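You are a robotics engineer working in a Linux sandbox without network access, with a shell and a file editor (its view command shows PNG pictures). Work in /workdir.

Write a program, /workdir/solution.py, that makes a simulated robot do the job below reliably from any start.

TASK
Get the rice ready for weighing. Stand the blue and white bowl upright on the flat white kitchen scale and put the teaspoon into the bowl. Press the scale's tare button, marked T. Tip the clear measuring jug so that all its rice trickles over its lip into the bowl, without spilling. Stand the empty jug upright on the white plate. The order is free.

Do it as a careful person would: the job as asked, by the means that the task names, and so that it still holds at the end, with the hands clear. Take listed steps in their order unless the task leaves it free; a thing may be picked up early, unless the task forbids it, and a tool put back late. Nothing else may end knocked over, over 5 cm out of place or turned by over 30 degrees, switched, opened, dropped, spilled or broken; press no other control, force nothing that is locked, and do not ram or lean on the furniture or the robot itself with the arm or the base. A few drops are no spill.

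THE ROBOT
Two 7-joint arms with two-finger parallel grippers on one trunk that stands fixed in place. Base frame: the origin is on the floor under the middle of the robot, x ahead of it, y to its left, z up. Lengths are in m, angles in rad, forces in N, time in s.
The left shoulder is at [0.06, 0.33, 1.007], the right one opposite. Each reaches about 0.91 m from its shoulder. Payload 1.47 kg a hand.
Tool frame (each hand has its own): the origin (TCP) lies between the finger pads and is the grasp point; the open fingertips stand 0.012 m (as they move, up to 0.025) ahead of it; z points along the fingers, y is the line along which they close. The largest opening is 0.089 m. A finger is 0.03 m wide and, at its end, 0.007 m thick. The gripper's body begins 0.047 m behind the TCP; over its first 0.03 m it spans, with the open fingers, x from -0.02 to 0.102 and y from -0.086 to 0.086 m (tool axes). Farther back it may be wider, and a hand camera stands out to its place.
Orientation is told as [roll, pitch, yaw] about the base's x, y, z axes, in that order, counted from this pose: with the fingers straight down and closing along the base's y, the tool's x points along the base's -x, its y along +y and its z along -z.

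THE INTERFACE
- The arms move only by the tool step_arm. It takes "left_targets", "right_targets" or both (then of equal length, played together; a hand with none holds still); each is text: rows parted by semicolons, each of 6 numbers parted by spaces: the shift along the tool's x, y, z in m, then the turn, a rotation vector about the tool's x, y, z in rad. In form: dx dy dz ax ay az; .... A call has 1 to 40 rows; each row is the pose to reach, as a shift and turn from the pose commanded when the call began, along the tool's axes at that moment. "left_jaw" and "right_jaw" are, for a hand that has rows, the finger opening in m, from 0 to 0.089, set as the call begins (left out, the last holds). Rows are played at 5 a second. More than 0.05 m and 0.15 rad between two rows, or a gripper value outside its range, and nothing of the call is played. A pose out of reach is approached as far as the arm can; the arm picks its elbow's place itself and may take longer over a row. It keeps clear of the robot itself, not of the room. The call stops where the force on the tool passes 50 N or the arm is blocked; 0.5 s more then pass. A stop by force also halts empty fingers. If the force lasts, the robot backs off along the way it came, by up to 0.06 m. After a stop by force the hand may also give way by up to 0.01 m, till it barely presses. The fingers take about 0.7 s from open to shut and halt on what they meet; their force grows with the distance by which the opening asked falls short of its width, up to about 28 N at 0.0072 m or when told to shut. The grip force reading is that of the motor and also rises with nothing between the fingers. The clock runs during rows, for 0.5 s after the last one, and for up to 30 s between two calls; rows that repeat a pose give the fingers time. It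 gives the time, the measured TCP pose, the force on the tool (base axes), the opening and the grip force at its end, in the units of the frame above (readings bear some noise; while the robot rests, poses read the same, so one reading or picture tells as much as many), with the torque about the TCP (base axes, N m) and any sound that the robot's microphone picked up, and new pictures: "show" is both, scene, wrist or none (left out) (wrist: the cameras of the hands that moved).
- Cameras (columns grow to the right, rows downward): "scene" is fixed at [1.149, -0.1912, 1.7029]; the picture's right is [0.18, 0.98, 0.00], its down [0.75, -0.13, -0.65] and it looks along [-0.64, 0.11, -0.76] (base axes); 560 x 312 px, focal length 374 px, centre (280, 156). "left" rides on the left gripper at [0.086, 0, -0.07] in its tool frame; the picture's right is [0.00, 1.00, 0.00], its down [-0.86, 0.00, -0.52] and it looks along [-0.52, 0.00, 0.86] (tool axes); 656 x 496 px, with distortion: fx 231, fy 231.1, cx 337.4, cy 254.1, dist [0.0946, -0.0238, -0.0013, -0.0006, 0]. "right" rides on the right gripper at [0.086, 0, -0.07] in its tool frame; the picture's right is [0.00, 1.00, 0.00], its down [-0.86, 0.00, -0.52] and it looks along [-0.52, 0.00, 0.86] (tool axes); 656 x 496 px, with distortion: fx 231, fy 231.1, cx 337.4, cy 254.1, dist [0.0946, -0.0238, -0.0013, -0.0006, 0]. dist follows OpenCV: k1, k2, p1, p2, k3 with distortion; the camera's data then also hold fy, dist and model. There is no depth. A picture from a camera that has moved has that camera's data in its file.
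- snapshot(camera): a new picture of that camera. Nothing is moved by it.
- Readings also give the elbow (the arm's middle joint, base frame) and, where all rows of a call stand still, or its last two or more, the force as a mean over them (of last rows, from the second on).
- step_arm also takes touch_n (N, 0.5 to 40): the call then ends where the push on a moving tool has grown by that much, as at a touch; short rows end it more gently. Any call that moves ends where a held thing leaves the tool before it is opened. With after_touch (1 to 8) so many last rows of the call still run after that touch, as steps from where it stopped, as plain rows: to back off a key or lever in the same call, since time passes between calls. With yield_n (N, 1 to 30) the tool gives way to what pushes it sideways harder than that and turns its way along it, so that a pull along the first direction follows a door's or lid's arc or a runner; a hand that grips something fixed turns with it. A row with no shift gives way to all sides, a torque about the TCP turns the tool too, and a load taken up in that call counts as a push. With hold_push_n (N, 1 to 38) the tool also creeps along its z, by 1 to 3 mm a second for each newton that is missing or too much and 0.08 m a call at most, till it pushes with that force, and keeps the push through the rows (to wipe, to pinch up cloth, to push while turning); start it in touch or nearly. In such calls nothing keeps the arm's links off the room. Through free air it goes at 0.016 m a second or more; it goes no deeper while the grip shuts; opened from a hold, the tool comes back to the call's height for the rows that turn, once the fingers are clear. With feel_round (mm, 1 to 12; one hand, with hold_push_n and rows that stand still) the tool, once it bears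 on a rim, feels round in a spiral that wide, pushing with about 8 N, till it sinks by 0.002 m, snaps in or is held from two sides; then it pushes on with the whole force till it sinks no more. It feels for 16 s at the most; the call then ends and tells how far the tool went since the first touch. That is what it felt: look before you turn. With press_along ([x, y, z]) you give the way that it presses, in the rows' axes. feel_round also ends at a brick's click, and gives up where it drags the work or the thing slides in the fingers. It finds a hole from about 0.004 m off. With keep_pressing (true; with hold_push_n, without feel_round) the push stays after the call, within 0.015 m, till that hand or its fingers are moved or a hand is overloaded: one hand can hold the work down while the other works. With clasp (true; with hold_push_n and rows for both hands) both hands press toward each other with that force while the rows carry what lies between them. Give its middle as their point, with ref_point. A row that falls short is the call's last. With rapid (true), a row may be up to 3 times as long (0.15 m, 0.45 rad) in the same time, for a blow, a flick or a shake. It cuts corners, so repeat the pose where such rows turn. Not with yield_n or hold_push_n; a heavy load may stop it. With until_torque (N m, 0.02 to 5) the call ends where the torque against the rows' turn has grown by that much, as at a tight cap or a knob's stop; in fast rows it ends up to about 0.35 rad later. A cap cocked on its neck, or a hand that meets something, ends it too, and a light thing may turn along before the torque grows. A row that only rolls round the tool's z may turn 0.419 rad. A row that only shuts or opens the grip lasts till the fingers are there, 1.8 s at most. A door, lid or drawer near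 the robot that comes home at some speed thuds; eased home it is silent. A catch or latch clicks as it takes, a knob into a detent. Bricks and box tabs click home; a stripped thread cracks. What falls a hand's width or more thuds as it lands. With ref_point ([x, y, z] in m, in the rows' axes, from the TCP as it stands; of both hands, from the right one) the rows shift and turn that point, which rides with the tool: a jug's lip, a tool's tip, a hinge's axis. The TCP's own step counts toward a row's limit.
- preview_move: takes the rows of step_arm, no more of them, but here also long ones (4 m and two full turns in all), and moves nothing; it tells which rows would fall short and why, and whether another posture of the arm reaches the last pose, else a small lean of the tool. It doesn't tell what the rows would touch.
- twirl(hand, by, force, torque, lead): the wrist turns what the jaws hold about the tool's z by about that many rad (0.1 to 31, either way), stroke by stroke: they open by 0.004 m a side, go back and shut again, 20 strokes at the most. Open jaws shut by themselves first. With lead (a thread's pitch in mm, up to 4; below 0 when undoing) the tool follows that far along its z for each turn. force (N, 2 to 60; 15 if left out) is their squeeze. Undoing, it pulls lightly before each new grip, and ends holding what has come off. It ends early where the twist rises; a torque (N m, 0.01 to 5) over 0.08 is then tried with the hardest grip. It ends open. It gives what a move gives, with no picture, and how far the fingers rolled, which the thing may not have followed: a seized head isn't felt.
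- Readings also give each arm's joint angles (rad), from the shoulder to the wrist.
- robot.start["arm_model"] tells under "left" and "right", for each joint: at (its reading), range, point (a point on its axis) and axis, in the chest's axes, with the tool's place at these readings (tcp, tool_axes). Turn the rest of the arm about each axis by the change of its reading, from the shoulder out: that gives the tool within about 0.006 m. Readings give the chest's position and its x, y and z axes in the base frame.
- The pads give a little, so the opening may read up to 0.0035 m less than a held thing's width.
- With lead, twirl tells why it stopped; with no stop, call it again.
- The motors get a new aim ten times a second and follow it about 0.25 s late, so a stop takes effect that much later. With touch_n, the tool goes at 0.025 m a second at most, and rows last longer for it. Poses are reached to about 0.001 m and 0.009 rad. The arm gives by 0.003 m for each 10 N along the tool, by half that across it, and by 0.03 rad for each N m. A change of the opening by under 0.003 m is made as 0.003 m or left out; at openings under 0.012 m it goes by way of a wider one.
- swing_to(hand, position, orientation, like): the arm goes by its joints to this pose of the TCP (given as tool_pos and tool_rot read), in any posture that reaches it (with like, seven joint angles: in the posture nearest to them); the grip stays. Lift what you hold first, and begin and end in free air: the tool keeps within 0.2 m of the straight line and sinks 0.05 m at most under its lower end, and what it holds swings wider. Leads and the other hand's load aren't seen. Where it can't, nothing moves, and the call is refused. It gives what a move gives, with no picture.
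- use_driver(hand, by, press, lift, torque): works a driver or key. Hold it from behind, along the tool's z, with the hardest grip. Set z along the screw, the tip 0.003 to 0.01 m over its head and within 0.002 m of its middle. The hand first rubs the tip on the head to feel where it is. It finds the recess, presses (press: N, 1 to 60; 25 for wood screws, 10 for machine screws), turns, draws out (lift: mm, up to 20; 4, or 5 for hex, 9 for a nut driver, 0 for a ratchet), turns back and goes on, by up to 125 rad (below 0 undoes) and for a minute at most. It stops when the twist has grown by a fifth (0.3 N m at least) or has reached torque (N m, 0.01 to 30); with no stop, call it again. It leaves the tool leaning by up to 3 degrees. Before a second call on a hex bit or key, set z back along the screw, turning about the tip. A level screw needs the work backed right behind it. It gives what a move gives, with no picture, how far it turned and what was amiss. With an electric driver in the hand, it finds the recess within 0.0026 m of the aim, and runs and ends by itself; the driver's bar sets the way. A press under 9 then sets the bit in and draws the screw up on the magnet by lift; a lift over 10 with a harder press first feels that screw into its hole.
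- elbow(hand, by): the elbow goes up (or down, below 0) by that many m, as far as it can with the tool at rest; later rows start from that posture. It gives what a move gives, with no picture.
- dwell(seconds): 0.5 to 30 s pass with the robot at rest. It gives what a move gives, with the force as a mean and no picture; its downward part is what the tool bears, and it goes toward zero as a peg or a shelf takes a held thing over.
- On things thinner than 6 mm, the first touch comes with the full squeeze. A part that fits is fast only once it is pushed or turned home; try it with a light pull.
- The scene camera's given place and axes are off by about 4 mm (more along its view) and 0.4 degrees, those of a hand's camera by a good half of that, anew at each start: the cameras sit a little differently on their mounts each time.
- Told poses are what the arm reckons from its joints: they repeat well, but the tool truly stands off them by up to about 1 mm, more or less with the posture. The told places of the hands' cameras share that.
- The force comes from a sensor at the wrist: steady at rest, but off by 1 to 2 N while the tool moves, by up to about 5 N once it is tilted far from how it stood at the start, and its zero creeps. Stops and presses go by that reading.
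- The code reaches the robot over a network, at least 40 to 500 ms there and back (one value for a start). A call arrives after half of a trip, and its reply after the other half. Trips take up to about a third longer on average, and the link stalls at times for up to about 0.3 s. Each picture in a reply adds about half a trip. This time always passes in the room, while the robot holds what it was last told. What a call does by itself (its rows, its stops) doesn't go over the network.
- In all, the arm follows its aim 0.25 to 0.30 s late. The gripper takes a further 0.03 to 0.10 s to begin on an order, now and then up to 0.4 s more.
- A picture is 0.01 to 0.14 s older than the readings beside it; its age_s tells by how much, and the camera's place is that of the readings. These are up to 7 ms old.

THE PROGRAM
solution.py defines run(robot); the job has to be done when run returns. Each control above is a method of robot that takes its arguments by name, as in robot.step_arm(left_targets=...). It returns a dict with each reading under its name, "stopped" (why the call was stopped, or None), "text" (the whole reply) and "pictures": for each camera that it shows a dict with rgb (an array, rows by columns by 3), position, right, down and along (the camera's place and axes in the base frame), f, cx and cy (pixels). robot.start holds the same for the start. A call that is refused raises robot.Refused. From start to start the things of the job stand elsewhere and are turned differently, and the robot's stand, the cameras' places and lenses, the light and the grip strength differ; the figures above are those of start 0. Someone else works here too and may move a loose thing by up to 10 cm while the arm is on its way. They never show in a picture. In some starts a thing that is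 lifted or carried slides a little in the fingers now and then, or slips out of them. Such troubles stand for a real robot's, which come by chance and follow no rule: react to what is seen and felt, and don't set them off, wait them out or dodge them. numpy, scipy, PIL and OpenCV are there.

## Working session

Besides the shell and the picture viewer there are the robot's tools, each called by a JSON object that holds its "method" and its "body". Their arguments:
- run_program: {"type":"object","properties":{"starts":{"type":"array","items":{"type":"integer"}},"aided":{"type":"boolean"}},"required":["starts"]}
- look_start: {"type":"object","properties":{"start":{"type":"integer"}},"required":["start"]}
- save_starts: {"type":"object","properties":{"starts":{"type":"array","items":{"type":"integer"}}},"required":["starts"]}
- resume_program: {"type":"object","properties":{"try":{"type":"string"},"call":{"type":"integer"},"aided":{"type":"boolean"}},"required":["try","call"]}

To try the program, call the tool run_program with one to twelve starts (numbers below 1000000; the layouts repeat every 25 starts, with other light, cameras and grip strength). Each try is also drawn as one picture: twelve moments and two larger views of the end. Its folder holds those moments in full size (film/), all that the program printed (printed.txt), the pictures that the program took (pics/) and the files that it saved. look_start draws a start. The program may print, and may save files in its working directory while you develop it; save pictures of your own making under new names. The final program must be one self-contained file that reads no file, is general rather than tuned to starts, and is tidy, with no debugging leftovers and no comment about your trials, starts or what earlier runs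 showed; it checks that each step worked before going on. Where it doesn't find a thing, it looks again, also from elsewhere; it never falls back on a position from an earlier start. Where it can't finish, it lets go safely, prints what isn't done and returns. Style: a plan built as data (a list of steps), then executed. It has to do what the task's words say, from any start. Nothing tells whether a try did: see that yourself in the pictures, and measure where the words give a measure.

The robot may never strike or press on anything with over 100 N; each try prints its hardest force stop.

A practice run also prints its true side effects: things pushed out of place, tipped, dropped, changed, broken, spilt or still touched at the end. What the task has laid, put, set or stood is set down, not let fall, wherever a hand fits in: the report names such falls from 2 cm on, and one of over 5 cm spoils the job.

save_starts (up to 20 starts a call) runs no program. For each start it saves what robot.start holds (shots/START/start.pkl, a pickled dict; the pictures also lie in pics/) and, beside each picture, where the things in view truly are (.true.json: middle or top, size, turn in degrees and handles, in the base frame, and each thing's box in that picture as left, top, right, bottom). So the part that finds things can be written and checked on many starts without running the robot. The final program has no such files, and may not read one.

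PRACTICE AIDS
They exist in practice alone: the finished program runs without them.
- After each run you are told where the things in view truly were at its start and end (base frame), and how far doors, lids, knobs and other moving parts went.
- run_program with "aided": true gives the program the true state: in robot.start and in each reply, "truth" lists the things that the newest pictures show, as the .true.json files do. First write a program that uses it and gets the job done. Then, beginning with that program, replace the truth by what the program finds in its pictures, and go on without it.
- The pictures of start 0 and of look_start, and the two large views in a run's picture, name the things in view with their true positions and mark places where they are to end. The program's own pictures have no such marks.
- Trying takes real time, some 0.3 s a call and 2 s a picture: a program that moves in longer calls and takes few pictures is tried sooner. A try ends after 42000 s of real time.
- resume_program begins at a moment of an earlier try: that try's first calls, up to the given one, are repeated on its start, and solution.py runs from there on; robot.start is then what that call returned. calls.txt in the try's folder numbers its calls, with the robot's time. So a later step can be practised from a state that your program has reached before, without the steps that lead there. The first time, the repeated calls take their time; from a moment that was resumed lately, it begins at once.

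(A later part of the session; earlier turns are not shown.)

```bash
cd /workdir; sed -n 1,300p src/d_job.py
```

```text
# ------------------------------------------------------------------- grips

# opening: of the fingers on the way in; back: from where they come; gaps: what a good hold reads.
Grip = namedtuple("Grip", "opening back gaps style")
BOWL_GRIP = Grip(0.04, 0.07, (0.003, 0.022), FROM_ABOVE)
SPOON_GRIP = Grip(0.028, 0.06, (0.0015, 0.016), FROM_ABOVE)
JUG_RIM_GRIP = Grip(0.036, 0.07, (-0.001, 0.016), FROM_ABOVE)
JUG_HANDLE_GRIP = Grip(0.03, 0.075, (0.006, 0.016), FROM_THE_SIDE)
FINGERTIP = Grip(0.0, 0.03, (-0.001, 0.003), FROM_ABOVE)
TIP_AHEAD = 0.0245

# One way to handle a thing: the tool's pose in the thing's frame (hold), the poses that
# the thing is then taken through (course), and how much less it is liked than others.
Way = namedtuple("Way", "cost arm grip hold course")

# The pour: the jug's tilt, and how far its lip is short of and above the middle of the bowl's rim.
POUR = [(0, 0.04, 0.175), (30, 0.035, 0.145), (50, 0.028, 0.10), (68, 0.02, 0.052),
        (80, 0.017, 0.032), (90, 0.016, 0.026), (110, 0.014, 0.026), (122, 0.014, 0.028)]
FLOW_BEGINS, FLOW_ENDS = 3, 6


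def rim_hold(bearing, radius, height, slope, side, lean=0.0):
    """Fingers astride a round wall that slopes inward, the camera to one side."""
    return (turn(Z, bearing) @ shift(radius, 0, height) @ aim(np.pi, np.pi / 2 - slope)
            @ turn(Z, side * np.pi / 2) @ turn(Y, lean))


def handle_hold(dip):
    """Fingers on the jug's handle from its right side, one of them between handle and wall."""
    return shift(*JUG_HANDLE) @ turn(Y, -2 * DEG) @ aim(87 * DEG, dip) @ shift(z=-0.01)


def spoon_in(bowl, bearing, roll=0.0, pitch=32 * DEG):
    """The spoon with its head on the bowl's floor and its handle on the rim at a bearing."""
    return (shift(*bowl[:3, 3]) @ turn(Z, bearing + np.pi) @ shift(-0.069, 0, 0.074)
            @ turn(Y, pitch) @ shift(0.053) @ turn(X, roll) @ shift(z=-0.007))


def pour_course(bowl, azimuth):
    rim = shift(*place_of(bowl, (0, 0, BOWL_HEIGHT))) @ turn(Z, azimuth)
    return [rim @ shift(-short, 0, above) @ turn(Y, tilt * DEG) @ inv(shift(*JUG_LIP))
            for tilt, short, above in POUR]


def overhead(arm, x, y, height, azimuth=None):
    """The tool's pose at which its camera looks straight down from a height over the table."""
    camera = shift(x, y, TABLE + height)
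    azimuth = arm.bearing(camera) if azimuth is None else azimuth
    return camera @ aim(azimuth, np.pi / 2 - CAMERA_DIP) @ inv(shift(*CAMERA_ON_TOOL))


# ----------------------------------------------------------------- looking

class Watcher:
    """Finds the things, and keeps their poses."""

    def __init__(self, robot):
        readings = dict(robot.start)
        self.left, self.right = self.arms = [Arm(robot, side, readings) for side in ("left", "right")]
        self.where = {}
        self.jug_full = True

    def other(self, arm):
        return self.right if arm is self.left else self.left

    def hands(self):
        """Both hands as balls in the base frame."""
        return [(*place_of(arm.pose, ball[:3]), ball[3]) for arm in self.arms for ball in hand_balls(arm.gap)]

    def view(self, arm):
        picture = arm.call("snapshot", camera=arm.side)["pictures"][arm.side]
        if arm.camera is None and arm.gap > WIDE_OPEN - 0.001:
            arm.camera = camera_on_tool(picture, arm.pose)
        return View(picture, place_of(arm.pose, CAMERA_ON_TOOL if arm.camera is None else arm.camera), self.hands())

    def scene_view(self):
        picture = self.left.call("snapshot", camera="scene")["pictures"]["scene"]
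        return View(picture, picture["position"], self.hands())

    def floor(self, name, places):
        """The heights at which a thing would stand at these places."""
        heights = np.full(len(places), TABLE)
        if name not in ("scale", "plate") and "scale" in self.where:
            offsets = (places[:, :2] - self.where["scale"][:2, 3]) @ self.where["scale"][:2, :2]
            heights[np.all(np.abs(offsets) < SCALE_HALF, axis=1)] += SCALE_HEIGHT
        if name not in ("scale", "plate") and "plate" in self.where:
            heights[norm(places[:, :2] - self.where["plate"][:2, 3], axis=1) < PLATE_RADIUS] += PLATE_FLOOR
        return heights

    def see(self, name, *sights, spans=EVERYWHERE):
        """Find a thing in the best of some sights, each a list of views by one camera."""
        look = LOOKS["empty jug" if name == "jug" and not self.jug_full else name]
        found = [match(views, look, spans, partial(self.floor, name)) for views in sights]
        score, pose = max(found, key=lambda pair: pair[0])
        if score >= look.enough:
            self.where[name] = pose
        return score >= look.enough

    def see_again(self, name, *sights):
        return self.see(name, *sights, spans=around(self.where[name], 0.14))

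    def glance(self, name):
        """Look for a thing near its last place, from wherever the cameras are."""
        return (self.see_again(name, *([self.view(arm)] for arm in self.arms))
                or self.see_again(name, [self.scene_view()]))

    def park(self, arm):
        """Take a hand out of the other's way, to where it overlooks the table."""
        arm.travel(overhead(arm, 0.44, 1.12 * arm.pivots[0, 1], 0.47, azimuth=0.0))

    def overview(self):
        for arm in sorted(self.arms, key=lambda arm: abs(arm.pose[1, 3])):
            self.park(arm)
        return [[self.view(arm)] for arm in self.arms]

    def view_from_above(self, pose, arm=None):
        """Look down on a place, from as nearly above it as a hand gets."""
        arm = arm or (self.left if pose[1, 3] > -0.03 else self.right)
        outward = pose[:2, 3] - arm.pivots[0, :2]
        x, y = arm.pivots[0, :2] + outward * np.clip(norm(outward) - 0.02, 0.4, 0.8) / norm(outward)
        self.park(self.other(arm))
        arm.travel(overhead(arm, x, y, 0.37))
        return self.view(arm)

    def search(self, name):
        """Look for a thing all over the table, from more and more places."""
        if self.see(name, *self.overview()):
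            return
        for x, y in product((0.48, 0.68), (0.1, -0.15, 0.4, -0.4)):
            if self.see(name, [self.view_from_above(shift(x, y))]):
                return
        raise Trouble(f"the {name} is nowhere to be seen")

    def locate(self, name):
        """Look at a thing from above its last place, or else search for it."""
        if name not in self.where or not self.see_again(name, [self.view_from_above(self.where[name])]):
            self.search(name)

    def locate_jug(self):
        """The rice gives the clear jug away; its rim and handle show from close above."""
        for attempt in range(4):
            if attempt and self.jug_full:
                self.search("rice")
                self.where["jug"] = self.where["rice"]
            spot = shift(*self.where["jug"][:3, 3]) @ turn(Z, attempt * 45 * DEG)
            views = [self.view_from_above(spot @ shift(y=y), self.right) for y in (0.05, -0.05)]
            if self.see_again("jug", views):
                return
        raise Trouble("the jug's rim and handle can't be made out")

    def shows_rice(self, view, pose):
        """Whether there is rice in a vessel at this pose."""
        look = LOOKS["rice"]
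        return match([view], look, around(pose, 0.01), lambda places: np.full(len(places), pose[2, 3]))[0] > look.enough


# ---------------------------------------------------------------- planning

class Planner(Watcher):
    """Lists the ways to handle each thing, and chooses among them."""

    def posts(self, *names):
        """The named things as obstacles, in the base frame."""
        return np.array([[*place_of(self.where[name], post[:3]), post[3]]
                         for name in names if name in self.where for post in POSTS[name]])

    def crowding(self, poses, balls, *names):
        """A cost that grows as balls on the poses come near the named things."""
        room = clearance(poses, balls, self.posts(*names))
        return np.inf if room < 0.001 else 200 * max(0.0, 0.02 - room)

    def way_in(self, name, grip, hold):
        """The tool's poses on the way to a hold: high above, just short of it, and there."""
        there = self.where[name] @ hold
        short = there @ shift(z=-grip.back)
        return [at_least(short, TRAVEL_HEIGHT), short, there]

    def crowding_on_way_in(self, name, grip, hold):
        path = subdivide(self.way_in(name, grip, hold), 0.03, 1.0)
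        return self.crowding(path, hand_balls(grip.opening), *(set(POSTS) - {name}))

    def choose(self, name, ways, in_hand=False):
        """The best-liked way that the arm can follow with its joints at ease, or None."""
        best, least = None, np.inf
        for way in sorted(ways, key=lambda way: way.cost):
            if way.cost >= least:
                break
            arm = way.arm
            path = [arm.pose] if in_hand else self.way_in(name, way.grip, way.hold)
            path += [pose @ way.hold for pose in way.course]
            if not all(map(arm.may_reach, path)):
                continue
            leeway = arm.leeway(path, arm.joints if in_hand else arm.posture(path[0], way.grip.style))
            cost = way.cost + 12 * max(0.0, 0.3 - leeway)
            if leeway > 0.05 and cost < least:
                best, least = way, cost
        return best

    def bowl_ways(self):
        bowl, pan = self.where["bowl"], shift(*place_of(self.where["scale"], PAN))
        for arm, side, first in product(self.arms, (1, -1), np.arange(-180, 180, 30) * DEG):
            bearing = arm.bearing(bowl) + np.pi + first - heading(bowl)
            hold = rim_hold(bearing, 0.0725, 0.066, 19 * DEG, side)
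            cost = self.crowding_on_way_in("bowl", BOWL_GRIP, hold) + (arm is self.right)
            for last in np.arange(-90, 91, 30) * DEG:
                goal = pan @ turn(Z, arm.bearing(pan) + np.pi + last - bearing)
                course = [at_least(bowl, pan[2, 3] + 0.027), raised(goal, 0.027), goal]
                crowding = self.crowding([goal @ hold], hand_balls(BOWL_GRIP.opening), "jug")
                awkward = 0.3 * (abs(first) + abs(last) + abs(first - last) + abs(arm.twist(goal @ hold)))
                yield Way(cost + crowding + awkward, arm, BOWL_GRIP, hold, course)

    def spoon_ways(self):
        spoon, bowl, balls = self.where["spoon"], self.where["bowl"], hand_balls(SPOON_GRIP.opening)
        beside_jug = clearance(subdivide([spoon, spoon, bowl], 0.02, 9), np.array([[0, 0, 0, 0.1]]),
                               self.posts("jug")) < 0
        height = (TABLE + JUG_HEIGHT if beside_jug else bowl[2, 3] + BOWL_HEIGHT) + 0.04
        for along, flip, lean in product((-0.012, -0.026, -0.04), (0, 1), np.array([0, 14, 24, -14]) * DEG):
            hold = (shift(along, 0, 0.002 + 0.015 * abs(np.sin(lean))) @ aim(np.pi * (1 - flip), np.pi / 2 - lean)
                    @ shift(z=-TIP_AHEAD))
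            cost = (self.crowding_on_way_in("spoon", SPOON_GRIP, hold)
                    + 1.0 * flip + 8 * abs(lean) - 50 * (along + 0.012))
            for bearing, roll in product(np.arange(-120, 106, 15) * DEG, np.array([0, 20, -20]) * DEG):
                goal = spoon_in(bowl, bearing, roll, min(32 * DEG, 22 * DEG + lean) if flip else 32 * DEG)
                # The handle is best out of the way of both the button and the jug.
                awkward = (0.6 * abs(bearing + 50 * DEG) + 2 * abs(roll)
                           + self.crowding([goal @ hold], balls[balls[:, 2] < -0.06], "bowl", "jug"))
                for arm in self.arms:
                    first, last = at_least(spoon, height), at_least(goal, height + 0.035)
                    middle = shift(*(first[:3, 3] + last[:3, 3]) / 2)
                    twists = arm.twist(first @ hold), arm.twist(last @ hold)
                    middle = middle @ turn(Z, arm.bearing(middle) + np.mean(twists) - heading(hold))
                    effort = 0.15 * np.ptp(twists) + 0.3 * (arm is self.right)
                    yield Way(cost + awkward + effort, arm, SPOON_GRIP, hold, [first, middle, last, goal])

    def button_ways(self):
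        scale = self.where["scale"]
        for arm, swerve, dip, side in product(self.arms, np.arange(-60, 61, 15) * DEG,
                                              np.array([75, 65, 55, 45]) * DEG, (1, -1)):
            azimuth = arm.bearing(scale @ shift(*BUTTON)) + swerve - heading(scale)
            hold = shift(*BUTTON) @ aim(azimuth, dip) @ shift(0.005, 0, -TIP_AHEAD) @ turn(Z, side * np.pi / 2)
            cost = self.crowding_on_way_in("scale", FINGERTIP, hold) + 0.5 * abs(swerve) + abs(dip - 70 * DEG)
            yield Way(cost + (arm is self.right), arm, FINGERTIP, hold, [])

    def pour_ways(self):
        for dip, azimuth in product(np.array([20, 26]) * DEG, np.arange(-50, 31, 10) * DEG):
            hold, course = handle_hold(dip), pour_course(self.where["bowl"], azimuth)
            cost = self.crowding_on_way_in("jug", JUG_HANDLE_GRIP, hold) + 10 * dip + abs(azimuth + 12 * DEG)
            lifted = at_least(self.where["jug"], course[0][2, 3] + 0.01)
            yield Way(cost, self.right, JUG_HANDLE_GRIP, hold, [lifted] + (course if self.jug_full else []))

    def turning_ways(self):
        """Ways to turn the jug by its rim till the handle faces the robot."""
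        jug, others = self.where["jug"], set(POSTS) - {"jug"}
        outline = np.array([(0, 0, 0.02, 0.05), (0, 0, 0.08, 0.056), (-0.095, 0, 0.035, 0.012),
                            (-0.095, 0, 0.07, 0.012)])
        holds = [(rim_hold(bearing * DEG, JUG_RADIUS - 0.001, JUG_HEIGHT - 0.006, 4 * DEG, side, lean * DEG),
                  abs(lean) / 15 + abs(abs(bearing) - 100) / 80)
                 for bearing, side, lean in product((70, 100, 130, -70, -100, -130), (1, -1), (0, 15, -15, 28, -28))]
        holds = [(hold, cost + self.crowding_on_way_in("jug", JUG_RIM_GRIP, hold)) for hold, cost in holds]
        for azimuth, nearer, aside, long_way in product(np.array([0, 25, -15]) * DEG, (0, 0.05, 0.1),
                                                        (0, 0.04, -0.04), (False, True)):
            angle = wrap(azimuth - heading(jug))
            angle -= long_way * np.copysign(2 * np.pi, angle)
            course = [shift(-nearer * part, aside * part, 0.012) @ jug @ turn(Z, angle * part)
                      for part in np.linspace(0, 1, 13)]
            course.append(raised(course[-1], -0.012))
            next_hold = course[-1] @ handle_hold(20 * DEG)
            cost = (0.3 * self.crowding(course[3:-1], outline, *others)
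                    + self.crowding([next_hold], hand_balls(JUG_HANDLE_GRIP.opening), *others)
                    + 0.4 * abs(angle) + abs(azimuth) + 20 * (nearer + abs(aside)))
            if self.right.may_reach(next_hold):
                for hold, awkward in holds:
                    yield Way(cost + awkward, self.right, JUG_RIM_GRIP, hold, course)

    def plate_ways(self, way):
        height = max((way.arm.pose @ inv(way.hold))[2, 3], TABLE + 0.06)
        for azimuth in np.arange(-70, 41, 10) * DEG:
            goal = shift(*place_of(self.where["plate"], (0, 0, PLATE_FLOOR))) @ turn(Z, azimuth)
            yield way._replace(cost=abs(azimuth + 25 * DEG), course=[at_least(goal, height), goal])


# ----------------------------------------------------------------- the job

class Job(Planner):
    """The steps of the job, and their checks."""

    def __init__(self, robot):
        super().__init__(robot)
        self.at_work = None    # the thing that a hand is at, and the way in which it handles it
        self.trail = []        # the poses through which that thing has been carried
        self.spoon_laid = self.tared = self.poured = self.jug_stood = self.clear = False

    # Taking and setting down.

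    def make_sure(self, name, arm, planned):
        """Look whether a thing still stands where the hand is bound for."""
        for _ in range(3):
            before = self.where[name]
            found = self.see(name, [self.view(arm)], spans=around(before, 0.03, 0.3))
            off, askew = difference(planned, self.where[name])
```

```bash
cd /workdir; sed -n 300,560p src/d_job.py; cat src/z_dev.py; cat lg.py
```

```text
            off, askew = difference(planned, self.where[name])
            if not found or norm(off) > 0.012 or norm(askew) > 10 * DEG:
                raise Trouble(f"the {name} is no longer where it was seen")
            if apart(before, self.where[name]) < 0.004:
                return

    def approach(self, name, way):
        """Bring the hand just short of a hold."""
        if way is None:
            raise Trouble(f"no hand can get at the {name}")
        arm, planned = way.arm, self.where[name]
        self.clear = False
        self.park(self.other(arm))
        arm.travel(self.way_in(name, way.grip, way.hold)[0], way.grip.style)
        self.make_sure(name, arm, planned)
        arm.move(self.way_in(name, way.grip, way.hold)[1], speed=0.12, jaw=way.grip.opening)
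        self.make_sure(name, arm, planned)

    def take(self, name, way):
        self.approach(name, way)
        arm, (_, short, there) = way.arm, self.way_in(name, way.grip, way.hold)
        self.at_work, self.trail = (name, way), [self.where[name]]
        if arm.feel(short, there, force=4.0) and norm(difference(arm.pose, there)[0]) > 0.004:
            raise Trouble(f"the fingers met something on their way to the {name}")
        arm.set_jaw(0.0)
        self.check_hold()

    def holding(self):
        if self.at_work is None:
            return False
        way = self.at_work[1]
        return way.grip.gaps[0] < way.arm.gap < way.grip.gaps[1]

    def check_hold(self):
        if not self.holding():
            raise Trouble(f"the {self.at_work[0]} is not in the fingers")

    def held_pose(self):
        way = self.at_work[1]
        return way.arm.pose @ inv(way.hold)

    def carry(self, *course, speed=0.12, spin=0.6):
        way = self.at_work[1]
        self.trail += course
        way.arm.move(*[pose @ way.hold for pose in course], speed=speed, spin=spin)
        self.check_hold()

    def set_down(self, goal, force=4.0, beyond=0.025):
        """Lower the held thing till it bears on something, and let go."""
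        name, way = self.at_work
        way.arm.feel(raised(goal, -beyond) @ way.hold, force=force)
        self.check_hold()
        self.where[name] = goal
        self.let_go()

    def let_go(self):
        (_, way), self.at_work = self.at_work, None
        way.arm.set_jaw(way.grip.opening)
        way.arm.move(way.arm.pose @ shift(z=-way.grip.back), speed=0.08)

    def put_back(self):
        """Retrace the held thing's trail, and set it down where it was taken."""
        gaps = [np.sum(norm(difference(self.held_pose(), pose), axis=1) * (1, 0.1)) for pose in self.trail]
        origin, *passed = self.trail[:np.argmin(gaps) + 1]
        if passed:
            self.carry(*passed[::-1], raised(origin, min(0.03, passed[0][2, 3] - origin[2, 3])), spin=0.4)
        self.set_down(origin)

    def recover(self):
        """Free the hands safely after trouble."""
        if self.holding():
            self.put_back()
        elif self.at_work:
            self.where[self.at_work[0]] = shift(*self.held_pose()[:2, 3], TABLE)
            self.let_go()

    # The steps.

    def survey(self):
        sights = self.overview()
        for name in ("scale", "plate", "bowl", "rice"):
            if not self.see(name, *sights):
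                self.search(name)
        self.see("spoon", *sights)
        self.where["jug"] = self.where["rice"]

    def move_bowl(self):
        self.locate("bowl")
        if not self.bowl_on_scale():
            way = self.choose("bowl", self.bowl_ways())
            self.take("bowl", way)
            lifted, above, goal = way.course
            self.carry(lifted, speed=0.08)
            self.carry(above)
            [self.view(arm) for arm in self.arms]
            self.set_down(goal)
            self.tared &= not self.jug_full

    def move_spoon(self):
        self.locate("spoon")
        way = self.choose("spoon", self.spoon_ways())
        self.take("spoon", way)
        lifted, middle, above, goal = way.course
        self.carry(lifted)
        self.carry(middle, above)
        self.view(way.arm)
        self.carry(raised(goal, 0.025))
        self.set_down(goal, force=2.5, beyond=0.008)

    def press_tare(self):
        way = self.choose("scale", self.button_ways())
        self.approach("scale", way)
        arm, there = way.arm, self.where["scale"] @ way.hold
        arm.move(raised(there, 0.012), speed=0.08)
        for force in (7, 14, 28):
            arm.feel(raised(there, -0.004 - 0.0003 * force), force=force)
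            self.tared = "click" in arm.readings["text"]
            arm.move(raised(there, 0.012), speed=0.08)
            if self.tared:
                break

    def turn_jug(self):
        way = self.choose("jug", self.turning_ways())
        self.take("jug", way)
        self.carry(way.course[0], speed=0.04)
        self.carry(*way.course[1:-1], spin=0.5)
        self.set_down(way.course[-1])

    def take_jug(self):
        """Lift the jug by its handle, having turned it first if the handle is out of reach."""
        self.locate_jug()
        way = self.choose("jug", self.pour_ways())
        if way is None:
            self.turn_jug()
            self.locate_jug()
            way = self.choose("jug", self.pour_ways())
        self.take("jug", way)
        self.view(way.arm)
        self.carry(way.course[0], speed=0.08)
        return way

    def pour(self):
        way = self.at_work[1] if self.holding() else self.take_jug()
        course, aimed_at = way.course[1:], self.where["bowl"]
        self.carry(course[0])
        if not self.glance("bowl") or apart(aimed_at, self.where["bowl"]) > 0.012:
            raise Trouble("the bowl is no longer where it was seen")
        self.carry(*course[1:FLOW_BEGINS + 1], spin=0.35)
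        self.carry(*course[FLOW_BEGINS + 1:FLOW_ENDS + 1], spin=0.06)
        self.carry(*course[FLOW_ENDS + 1:], spin=0.12)
        way.arm.wait(1.5)
        self.jug_full = False
        self.carry(*course[-2::-1], spin=0.5)
        self.carry(way.course[0])
        del self.trail[2:]

    def move_jug(self):
        held = self.at_work[1] if self.holding() else self.take_jug()
        way = self.choose("jug", self.plate_ways(held), in_hand=True)
        if way is None:
            raise Trouble("the plate is out of reach")
        above, goal = way.course
        self.carry(above)
        if not self.glance("plate"):
            raise Trouble("the plate is no longer where it was seen")
        goal[:2, 3] = self.where["plate"][:2, 3]
        self.carry(at_least(goal, above[2, 3]), raised(goal, 0.035))
        self.view(way.arm)
        self.set_down(goal)
        self.view(way.arm)

    def withdraw(self):
        sights = self.overview()
        for name in ("bowl", "plate"):
            if not self.see_again(name, *sights):
                self.locate(name)
        self.clear = True

    # The looks that follow them.

    def look_at_bowl(self):
        self.locate("bowl")

    def look_into_bowl(self):
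        view = self.view_from_above(self.where["bowl"])
        if not self.see_again("bowl", [view]):
            self.search("bowl")
        bearing = spoon_bearing(view, self.where["bowl"])
        self.spoon_laid = bearing is not None
        if self.spoon_laid:
            self.where["spoon"] = spoon_in(self.where["bowl"], bearing)

    def look_at_rice(self):
        self.jug_full = self.shows_rice(self.view(self.right), self.held_pose())
        self.poured = not self.jug_full and self.shows_rice(self.view(self.left), self.where["bowl"])

    def look_at_jug(self):
        self.locate_jug()
        self.jug_stood = True

    # The checks.

    def all_found(self):
        return "jug" in self.where

    def bowl_on_scale(self):
        return self.all_found() and apart(self.where["bowl"], self.where["scale"] @ shift(*PAN)) < 0.02

    def jug_on_plate(self):
        return self.jug_stood and apart(self.where["jug"], self.where["plate"]) < 0.02


Step = namedtuple("Step", "task actions done")
PLAN = [
    Step("find the things", [Job.survey, Job.locate_jug], Job.all_found),
    Step("stand the bowl on the scale", [Job.move_bowl, Job.look_at_bowl], Job.bowl_on_scale),
    Step("put the teaspoon into the bowl", [Job.move_spoon, Job.look_into_bowl], lambda job: job.spoon_laid),
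    Step("press the tare button", [Job.press_tare], lambda job: job.tared),
    Step("pour the rice into the bowl", [Job.pour, Job.look_at_rice], lambda job: job.poured),
    Step("stand the jug on the plate", [Job.move_jug, Job.look_at_jug], Job.jug_on_plate),
    Step("take the hands clear", [Job.withdraw], lambda job: job.clear),
]
ATTEMPTS = 5


def attempt(job, task, actions):
    """Carry out actions; tell whether that went without trouble."""
    try:
        for action in actions:
            action(job)
    except Trouble as trouble:
        print(f"{task}: {trouble}")
        return False
    return True


def run(robot):
    job, attempts = Job(robot), Counter()
    while True:
        step = next((step for step in PLAN if not step.done(job)), None)
        if step is None or attempts[step.task] == ATTEMPTS:
            break
        attempts[step.task] += 1
        if not attempt(job, step.task, step.actions):
            attempt(job, "free the hands", [Job.recover])
    for step in PLAN:
        if not step.done(job):
            print("Not done:", step.task)


# ======== development wrapper (not part of the final program)
import pickle, sys, time
np.set_printoptions(precision=4, suppress=True, linewidth=200)
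NAMES = {'cereal bowl': 'bowl', 'teaspoon': 'spoon', 'measuring jug': 'jug', 'side plate': 'plate', 'kitchen scale tare button': 'scale'}
TR = {}; LOG = []; OUT = []
def true_pose(name, TR=TR):
    t = TR['jug' if name == 'rice' else name]; c = np.array(t['centre'])
    if name == 'scale': return shift(c[0] - .086, c[1] - .055, TABLE)
    if name == 'plate': return shift(c[0], c[1], TABLE)
    if name == 'bowl': return shift(c[0], c[1], c[2] - .034)
    if name == 'spoon': return shift(c[0], c[1], c[2] - .007) @ turn(Z, t['yaw'] * DEG)
    return shift(c[0], c[1], c[2] - .0722) @ turn(Z, t['yaw'] * DEG + np.pi) @ shift(.0148)
def stack():
    f = sys._getframe(1); n = []
    while f:
        if f.f_globals is globals(): n.append(f.f_code.co_name)
        f = f.f_back
    return '/'.join(x for x in n[::-1] if x not in ('run', 'call', 'play', 'f', 'view', '<listcomp>', 'attempt', 'execute', '<genexpr>', 'see', 'see_again', 'match'))
_print = print
def print(*a):
    OUT.append('## ' + ' '.join(map(str, a))); _print(*[str(x)[:170] for x in a])
class Spy:
    def __init__(s, robot): s.r = robot; s.start = robot.start; s.Refused = robot.Refused; s.st = dict(robot.start); s.note(robot.start)
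    def note(s, r):
        ch = []
        for t in r.get('truth') or []:
            n = NAMES.get(t['name'])
            if n:
                o = TR.get(n); TR[n] = t
                if o is None or norm(np.subtract(o['centre'], t['centre'])) > .0015 or abs(wrap((o.get('yaw', 0) - t.get('yaw', 0)) * DEG)) > .03 or abs(o.get('tilt', 0) - t.get('tilt', 0)) > 1:
                    rel = ''
                    for h in ('left', 'right'):
                        P = shift(*s.st[h + '_tool_pos']); P[:3, :3] = Rotation.from_euler('xyz', s.st[h + '_tool_rot']).as_matrix() @ FINGERS_DOWN
                        if s.st[h + '_gripper_force'] > 5 and norm(P[:3, 3] - t['centre']) < .13: rel = f" inhand {place_of(inv(P), t['centre']).round(3)}"
                    ch.append(f"{n} {t['centre']} y{t.get('yaw')} t{t.get('tilt')}{rel or (' FREE' if o else '')}")
        return ch
    def __getattr__(s, k):
        def f(**a):
            try: r = getattr(s.r, k)(**a)
            except s.Refused as e:
                OUT.append(f'REFUSED {k} {stack()} {e}'); raise
            s.st.update(r); ch = s.note(r); tag = stack()
            h = a.get('hand') or a.get('camera') or ('left' if 'left_targets' in a else 'right')
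            if k == 'snapshot':
                p = dict(r['pictures'][h]); p['png'] = cv2.imencode('.png', p.pop('rgb'))[1]
                LOG.append(dict(tag=tag, cam=h, pic=p, truth=dict(TR), st={x: v for x, v in s.st.items() if x.startswith(('left_', 'right_')) or x == 't'}))
                OUT.append(f'   pic {len(LOG) - 1} {h} {tag} ' + ' | '.join(ch))
            else:
                ex = [l[:130] for l in r['text'].split('\n') if not l.startswith(('t:', 'left_', 'right_', 'chest', 'left joints', 'right joints'))]
                OUT.append(f"{s.st['t']} {h[0]} {tag} p{s.st[h + '_tool_pos']} f{s.st[h + '_ft_force']} m{s.st[h + '_torque']} g{s.st[h + '_finger_gap']} q{np.round(s.st[h + '_joint angles'], 2).tolist()} {ex or ''} " + ' | '.join(ch))
            return r
        return f
_match = match
def match(views, look, spans, floor):
    t0 = time.process_time(); sc, P = _match(views, look, spans, floor); name = next((k for k, v in LOOKS.items() if v is look), '?')
    if not RUNNING: return sc, P
    tr = np.array([[*P[:2, 3], heading(P)]]); parts = [round(float(edge_scores(views, e, tr, floor(tr), .002)[0]), 2) for e in look.edges]
    msg = f'   match {name} {sc:.2f}{"" if sc >= look.enough else " NO"} {parts} cpu {time.process_time() - t0:.1f} at {P[:3, 3].round(3)} {heading(P) / DEG:.0f}'; n = name.split()[-1]
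    if ('jug' if n == 'rice' else n) in TR:
        T = true_pose(n); o = P[:3, 3] - T[:3, 3]; msg += f' ERR {(o * 1000).round(1)} {wrap(heading(P) - heading(T)) / DEG * look.turns:.1f}' + (' WRONG' if sc >= look.enough and norm(o) > .007 and n != 'rice' else '')
    OUT.append(msg); MATCHES.append(dict(name=name, pics=[getattr(v, 'index', None) for v in views], spans=np.array(spans), tag=stack(), score=sc, pose=P)); return sc, P
RUNNING = []; MATCHES = []
_View = View
def View(picture, origin, balls=()):
    v = _View(picture, origin, balls); v.index = len(LOG) - 1
    if RUNNING and len(balls): LOG[-1].update(origin=np.array(origin), balls=np.array(balls))
    return v
_sb = spoon_bearing
def spoon_bearing(view, bowl):
    r = _sb(view, bowl); OUT.append(f"   spoon_bearing {r and round(r / DEG)} truth {TR.get('spoon')}"); return r
_run = run
def run(robot):
    RUNNING.append(1)
    try: _run(Spy(robot))
    finally:
        pickle.dump(LOG, open('log.pkl', 'wb')); pickle.dump(MATCHES, open('matches.pkl', 'wb')); open('trace.txt', 'w').write('\n'.join(OUT) + '\n')
import pickle,cv2,numpy as np,glob,os
def load(run):
    L=pickle.load(open(f'runs/{run}/log.pkl','rb'))
    for e in L: e['pic']['rgb']=cv2.imdecode(e['pic']['png'],1)
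    return L
def sheet(run,idx,out,cols=4,scale=.7):
    from mont import mont
    L=load(run); ims=[]
    for i in (idx or range(len(L))):
        im=np.ascontiguousarray(L[i]['pic']['rgb'][...,::-1]); cv2.putText(im,f"{i} {L[i]['cam'][0]} {L[i]['tag'][-45:]}",(4,18),0,.6,(0,255,255),2); ims.append(im)
    mont(ims,out,cols,scale)
if __name__=='__main__':
    import sys
    sheet(sys.argv[1],[int(x) for x in sys.argv[3:]] or None,sys.argv[2])
```

```bash
cd /workdir; cut -c1-230 runs/007_start0/trace.txt
```

```text
3.5 r survey/overview/park/travel p[0.4028, -0.3697, 1.1253] f[0.2, 0.1, -0.6] m[-0.02, 0.02, -0.01] g0.0888 q[-0.15, -0.88, -0.01, 2.49, 0.09, 0.99, -0.18]  
7.0 l survey/overview/park/travel p[0.4026, 0.3697, 1.1261] f[0.3, -0.5, -0.1] m[0.08, 0.04, 0.05] g0.0888 q[-0.16, -0.88, 0.0, 2.49, 0.09, 1.0, -0.18]  
   pic 0 left survey/overview 
   pic 1 right survey/overview 
   match scale 0.72 [0.79, 0.7] cpu 2.6 at [0.718 0.024 0.76 ] -0 ERR [-2.   3.5  0. ] -0.3
   match scale 0.75 [0.79, 0.74] cpu 2.6 at [0.716 0.014 0.76 ] -0 ERR [-4.5 -6.   0. ] -0.3 WRONG
   match plate 0.30 NO [0.3] cpu 0.1 at [0.731 0.014 0.76 ] 0 ERR [108.  430.5   0. ] 0.0
   match plate 0.82 [0.82] cpu 0.0 at [ 0.622 -0.418  0.76 ] 0 ERR [-1.  -1.5  0. ] 0.0
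   match bowl 0.87 [0.87] cpu 0.0 at [0.538 0.263 0.76 ] 0 ERR [0. 1. 0.] 0.0
   match bowl 0.36 NO [0.36] cpu 0.0 at [ 0.696 -0.042  0.778] 0 ERR [ 158.5 -304.    18. ] 0.0
   match rice 0.76 [0.76] cpu 0.0 at [ 0.687 -0.176  0.76 ] 0 ERR [-12.8  24.    0.2] 0.0
   match rice 0.80 [0.8] cpu 0.0 at [ 0.702 -0.2    0.76 ] 0 ERR [2.2 0.  0.2] 0.0
   match spoon 0.56 [0.63, 0.61, 0.54, 0.54] cpu 2.6 at [ 0.528 -0.194  0.76 ] 90 ERR [0.5 4.5 0. ] -0.3
   match spoon 0.71 [0.71, 0.7, 0.73, 0.74] cpu 2.6 at [ 0.528 -0.197  0.76 ] 90 ERR [-0.5  1.   0. ] -0.3
21.9 r locate_jug/view_from_above/travel p[0.6461, -0.1666, 1.0257] f[0.2, -0.1, 0.0] m[0.01, 0.06, 0.01] g0.0888 q[0.23, 0.09, 0.05, 1.99, -0.01, 0.52, 0.02]  
   pic 2 right locate_jug/view_from_above 
23.7 r locate_jug/view_from_above/travel p[0.6443, -0.2594, 1.0256] f[0.2, -0.7, -0.3] m[0.05, 0.01, 0.05] g0.0888 q[0.14, 0.02, -0.02, 2.06, 0.0, 0.51, -0.01]  
   pic 3 right locate_jug/view_from_above 
   match jug 0.54 [0.51, 0.49, 0.81] cpu 1.4 at [ 0.702 -0.202  0.76 ] -1 ERR [ 2.2 -1.5  0.2] -1.2
28.4 r move_bowl/locate/view_from_above/park/travel p[0.4034, -0.369, 1.1252] f[0.0, -0.3, -0.6] m[0.02, -0.01, 0.02] g0.0888 q[-0.15, -0.87, -0.0, 2.49, 0.09, 1.0, -0.19]  
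29.9 l move_bowl/locate/view_from_above/travel p[0.4811, 0.2708, 1.0258] f[0.7, 0.0, -0.4] m[0.02, 0.09, 0.01] g0.0888 q[0.13, -0.55, 0.01, 2.59, 0.0, 0.56, 0.0]  
   pic 4 left move_bowl/locate/view_from_above 
   match bowl 0.87 [0.87] cpu 0.0 at [0.538 0.262 0.76 ] 0 ERR [0.  0.5 0. ] 0.0
33.3 l move_bowl/take/approach/travel p[0.4432, 0.2762, 1.02] f[0.3, -0.1, -0.6] m[0.02, 0.03, 0.01] g0.0888 q[0.1, -0.57, 0.04, 2.51, 0.03, 0.86, 1.55]  
   pic 5 left move_bowl/take/approach/make_sure 
   match bowl 0.89 [0.89] cpu 0.0 at [0.536 0.262 0.76 ] 0 ERR [-1.5  0.   0. ] 0.0
36.2 l move_bowl/take/approach/move p[0.4423, 0.275, 0.8918] f[-0.1, 0.1, -0.1] m[-0.01, 0.0, 0.0] g0.0396 q[0.09, -0.36, 0.06, 2.76, 0.04, 0.42, 1.54]  
   pic 6 left move_bowl/take/approach/make_sure 
   match bowl 0.91 [0.91] cpu 0.0 at [0.537 0.262 0.76 ] 0 ERR [-1.  -0.5  0. ] 0.0
40.6 l move_bowl/take/feel p[0.4655, 0.2709, 0.8263] f[0.1, 0.0, -0.1] m[0.02, 0.02, 0.0] g0.0396 q[0.08, -0.07, 0.07, 2.74, 0.04, 0.15, 1.54]  
43.1 l move_bowl/take/set_jaw p[0.4642, 0.2713, 0.8259] f[0.2, 0.0, -0.1] m[0.05, 0.28, 0.01] g0.0129 q[0.08, -0.08, 0.07, 2.73, 0.04, 0.16, 1.54]  
45.1 l move_bowl/carry/move p[0.4662, 0.2725, 0.8719] f[0.3, 0.0, -3.5] m[0.04, 0.29, 0.0] g0.0129 q[0.07, -0.22, 0.08, 2.71, 0.04, 0.32, 1.54]  bowl [0.541, 0.262, 0.841] y-126.0 t1 inhand [0.    0.061 0.054]
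48.8 l move_bowl/carry/move p[0.6325, 0.0461, 0.8724] f[0.2, 0.4, -3.6] m[0.06, 0.26, -0.02] g0.0129 q[0.31, 0.46, 0.17, 1.82, -0.14, 0.53, 1.66]  bowl [0.7, 0.012, 0.842] y-145.0 t1 inhand [-0.     0.062  0.053]
   pic 7 left move_bowl 
   pic 8 right move_bowl 
52.3 l move_bowl/set_down/feel p[0.6323, 0.0451, 0.8429] f[0.1, 0.4, -1.4] m[0.08, 0.21, 0.02] g0.0129 q[0.32, 0.51, 0.15, 1.84, -0.15, 0.45, 1.68] ["stopped in row 9 (left hand): the force on the tool changed by as much as was as
54.9 l move_bowl/set_down/let_go/set_jaw p[0.6325, 0.046, 0.8416] f[0.4, 0.1, -0.4] m[-0.01, 0.05, -0.01] g0.0405 q[0.32, 0.52, 0.15, 1.85, -0.15, 0.45, 1.67]  
57.1 l move_bowl/set_down/let_go/move p[0.6124, 0.0568, 0.9075] f[0.5, 0.0, -0.4] m[0.01, 0.07, -0.01] g0.0405 q[0.29, 0.34, 0.18, 1.9, -0.1, 0.58, 1.64]  
59.1 l look_at_bowl/locate/view_from_above/travel/rise/move p[0.6118, 0.0564, 1.0199] f[0.4, 0.0, -0.7] m[0.0, 0.04, -0.01] g0.0405 q[0.29, 0.23, 0.19, 1.72, -0.06, 0.87, 1.6]  
60.9 l look_at_bowl/locate/view_from_above/travel/set_jaw p[0.6117, 0.0563, 1.0202] f[0.4, 0.0, -0.2] m[0.0, 0.06, -0.01] g0.0885 q[0.29, 0.23, 0.19, 1.72, -0.06, 0.87, 1.61]  
63.8 l look_at_bowl/locate/view_from_above/travel p[0.6461, 0.039, 1.0251] f[0.6, 0.0, 0.0] m[0.01, 0.09, -0.02] g0.0885 q[0.41, 0.24, 0.05, 1.79, -0.02, 0.57, 0.02]  
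   pic 9 left look_at_bowl/locate/view_from_above 
   match bowl 0.49 [0.49] cpu 0.0 at [0.699 0.01  0.778] 0 ERR [-1.  -0.9  0. ] 0.0
66.6 l move_spoon/locate/view_from_above/park/travel p[0.4026, 0.3699, 1.1256] f[0.2, -0.1, -0.4] m[0.04, 0.01, 0.02] g0.0885 q[-0.15, -0.88, -0.01, 2.49, 0.09, 1.0, -0.19]  
69.0 r move_spoon/locate/view_from_above/travel p[0.4729, -0.2127, 1.0252] f[0.1, -0.4, -0.3] m[0.05, 0.01, 0.03] g0.0888 q[0.27, -0.53, 0.01, 2.58, 0.0, 0.55, 0.0]  
   pic 10 right move_spoon/locate/view_from_above 
   match spoon 0.68 [0.67, 0.67, 0.67, 0.74] cpu 0.3 at [ 0.53  -0.196  0.76 ] 90 ERR [1.5 2.5 0. ] 0.2
73.0 r move_spoon/take/approach/travel p[0.529, -0.2359, 1.0198] f[-0.1, 0.0, -0.2] m[0.0, 0.0, 0.0] g0.0888 q[0.18, 0.0, 0.01, 1.89, -0.0, 1.25, 1.77]  
   pic 11 right move_spoon/take/approach/make_sure 
   match spoon 0.74 [0.73, 0.72, 0.8, 0.78] cpu 0.0 at [ 0.528 -0.194  0.76 ] 89 ERR [-0.5  3.5  0. ] -0.6
76.6 r move_spoon/take/approach/move p[0.5265, -0.234, 0.8467] f[0.2, -0.3, -0.1] m[0.03, 0.04, 0.0] g0.0279 q[0.19, 0.19, 0.02, 2.18, -0.01, 0.78, 1.79]  
   pic 12 right move_spoon/take/approach/make_sure 
   match spoon 0.63 [0.7, 0.54, 0.84, 0.83] cpu 0.0 at [ 0.528 -0.194  0.76 ] 89 ERR [0.5 3.5 0. ] -0.6
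80.5 r move_spoon/take/feel p[0.5287, -0.2344, 0.7867] f[0.2, -0.2, -0.2] m[0.03, 0.04, 0.0] g0.0279 q[0.18, 0.32, 0.01, 2.21, 0.0, 0.61, 1.78]  
82.3 r move_spoon/take/set_jaw p[0.5287, -0.2344, 0.7869] f[0.1, -0.2, -0.1] m[0.0, 0.04, 0.0] g0.0084 q[0.18, 0.32, 0.01, 2.21, 0.0, 0.61, 1.78]  spoon [0.529, -0.198, 0.767] y89.0 t2 inhand [-0.036  0.     0.02 ]
85.4 r move_spoon/carry/move p[0.5294, -0.2351, 0.9717] f[-0.1, -0.1, -0.2] m[0.01, 0.01, -0.01] g0.0 q[0.19, 0.03, 0.01, 2.0, -0.0, 1.12, 1.77] ['heard: thud', 'stopped in row 10 (right hand): the held thing left the tool; the co
## put the teaspoon into the bowl: stopped in row 10 (right hand): the held thing left the tool; the commanded pose is now the measured one
87.3 r recover/let_go/set_jaw p[0.5294, -0.2351, 0.9714] f[-0.1, -0.1, -0.1] m[0.0, 0.01, -0.01] g0.0279 q[0.19, 0.03, 0.01, 2.0, -0.0, 1.12, 1.77] ['heard: thud, thud'] spoon [0.38, 0.209, 0.007] y52.0 t13 FREE
89.3 r recover/let_go/move p[0.529, -0.2351, 1.0322] f[0.2, 0.0, -0.4] m[0.0, 0.04, -0.01] g0.0279 q[0.19, -0.0, 0.01, 1.86, -0.0, 1.28, 1.77]  
91.1 r move_spoon/locate/view_from_above/travel/set_jaw p[0.5289, -0.2351, 1.0319] f[0.1, 0.0, -0.3] m[-0.01, 0.02, -0.01] g0.0885 q[0.19, -0.0, 0.01, 1.86, -0.0, 1.29, 1.77]  
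94.3 r move_spoon/locate/view_from_above/travel p[0.4735, -0.2111, 1.0258] f[0.1, -0.3, 0.1] m[0.02, 0.05, 0.01] g0.0885 q[0.28, -0.53, -0.0, 2.58, 0.0, 0.55, -0.0]  
   pic 13 right move_spoon/locate/view_from_above 
   match spoon 0.16 NO [0.69, 0.04, 0.59, -0.0] cpu 0.3 at [ 0.675 -0.064  0.778] 176 ERR [ 294.7 -273.2  778. ] 124.3
97.5 r move_spoon/locate/search/overview/park/travel p[0.4025, -0.3688, 1.1261] f[0.4, -0.4, -0.1] m[0.05, 0.08, 0.04] g0.0885 q[-0.15, -0.88, -0.0, 2.49, 0.09, 1.0, -0.18]  
   pic 14 left move_spoon/locate/search/overview 
   pic 15 right move_spoon/locate/search/overview 
   match spoon 0.40 [0.36, 0.38, 0.42, 0.61] cpu 2.5 at [ 0.854 -0.142  0.76 ] -90 ERR [ 473.5 -351.5  760. ] -142.4 WRONG
   match spoon 0.45 [0.4, 0.47, 0.61, 0.52] cpu 2.5 at [ 0.826 -0.628  0.76 ] -57 ERR [ 446.  -836.5  760. ] -109.2 WRONG
## put the teaspoon into the bowl: no hand can get at the spoon
106.4 r move_spoon/locate/view_from_above/travel p[0.7711, -0.6058, 1.0249] f[0.1, 0.0, -0.5] m[-0.03, 0.03, 0.0] g0.0885 q[-0.35, 0.65, -0.03, 1.18, 0.02, 0.77, -0.01]  
   pic 16 right move_spoon/locate/view_from_above 
   match spoon 0.42 [0.4, 0.42, 0.46, 0.54] cpu 0.3 at [ 0.878 -0.706  0.76 ] 122 ERR [ 498. -915.  760.] 70.4 WRONG
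## put the teaspoon into the bowl: no hand can get at the spoon
109.3 r move_spoon/locate/view_from_above/travel p[0.7528, -0.6476, 1.0254] f[0.2, 0.0, -0.2] m[-0.02, 0.08, -0.01] g0.0885 q[-0.4, 0.65, -0.04, 1.18, 0.04, 0.77, -0.02]  
   pic 17 right move_spoon/locate/view_from_above 
   match spoon 0.42 [0.4, 0.4, 0.48, 0.5] cpu 0.3 at [ 0.828 -0.631  0.76 ] -57 ERR [ 448. -840.  760.] -109.2 WRONG
## put the teaspoon into the bowl: no hand can get at the spoon
111.6 r move_spoon/locate/view_from_above/travel p[0.7701, -0.609, 1.0253] f[0.1, -0.2, -0.1] m[-0.02, 0.08, 0.01] g0.0885 q[-0.35, 0.65, -0.03, 1.18, 0.02, 0.77, -0.01]  
   pic 18 right move_spoon/locate/view_from_above 
   match spoon 0.42 [0.39, 0.39, 0.47, 0.52] cpu 0.3 at [ 0.878 -0.709  0.76 ] 123 ERR [ 498. -918.  760.] 70.5 WRONG
## put the teaspoon into the bowl: no hand can get at the spoon
## Not done: put the teaspoon into the bowl
## Not done: press the tare button
## Not done: pour the rice into the bowl
## Not done: stand the jug on the plate
## Not done: take the hands clear
```

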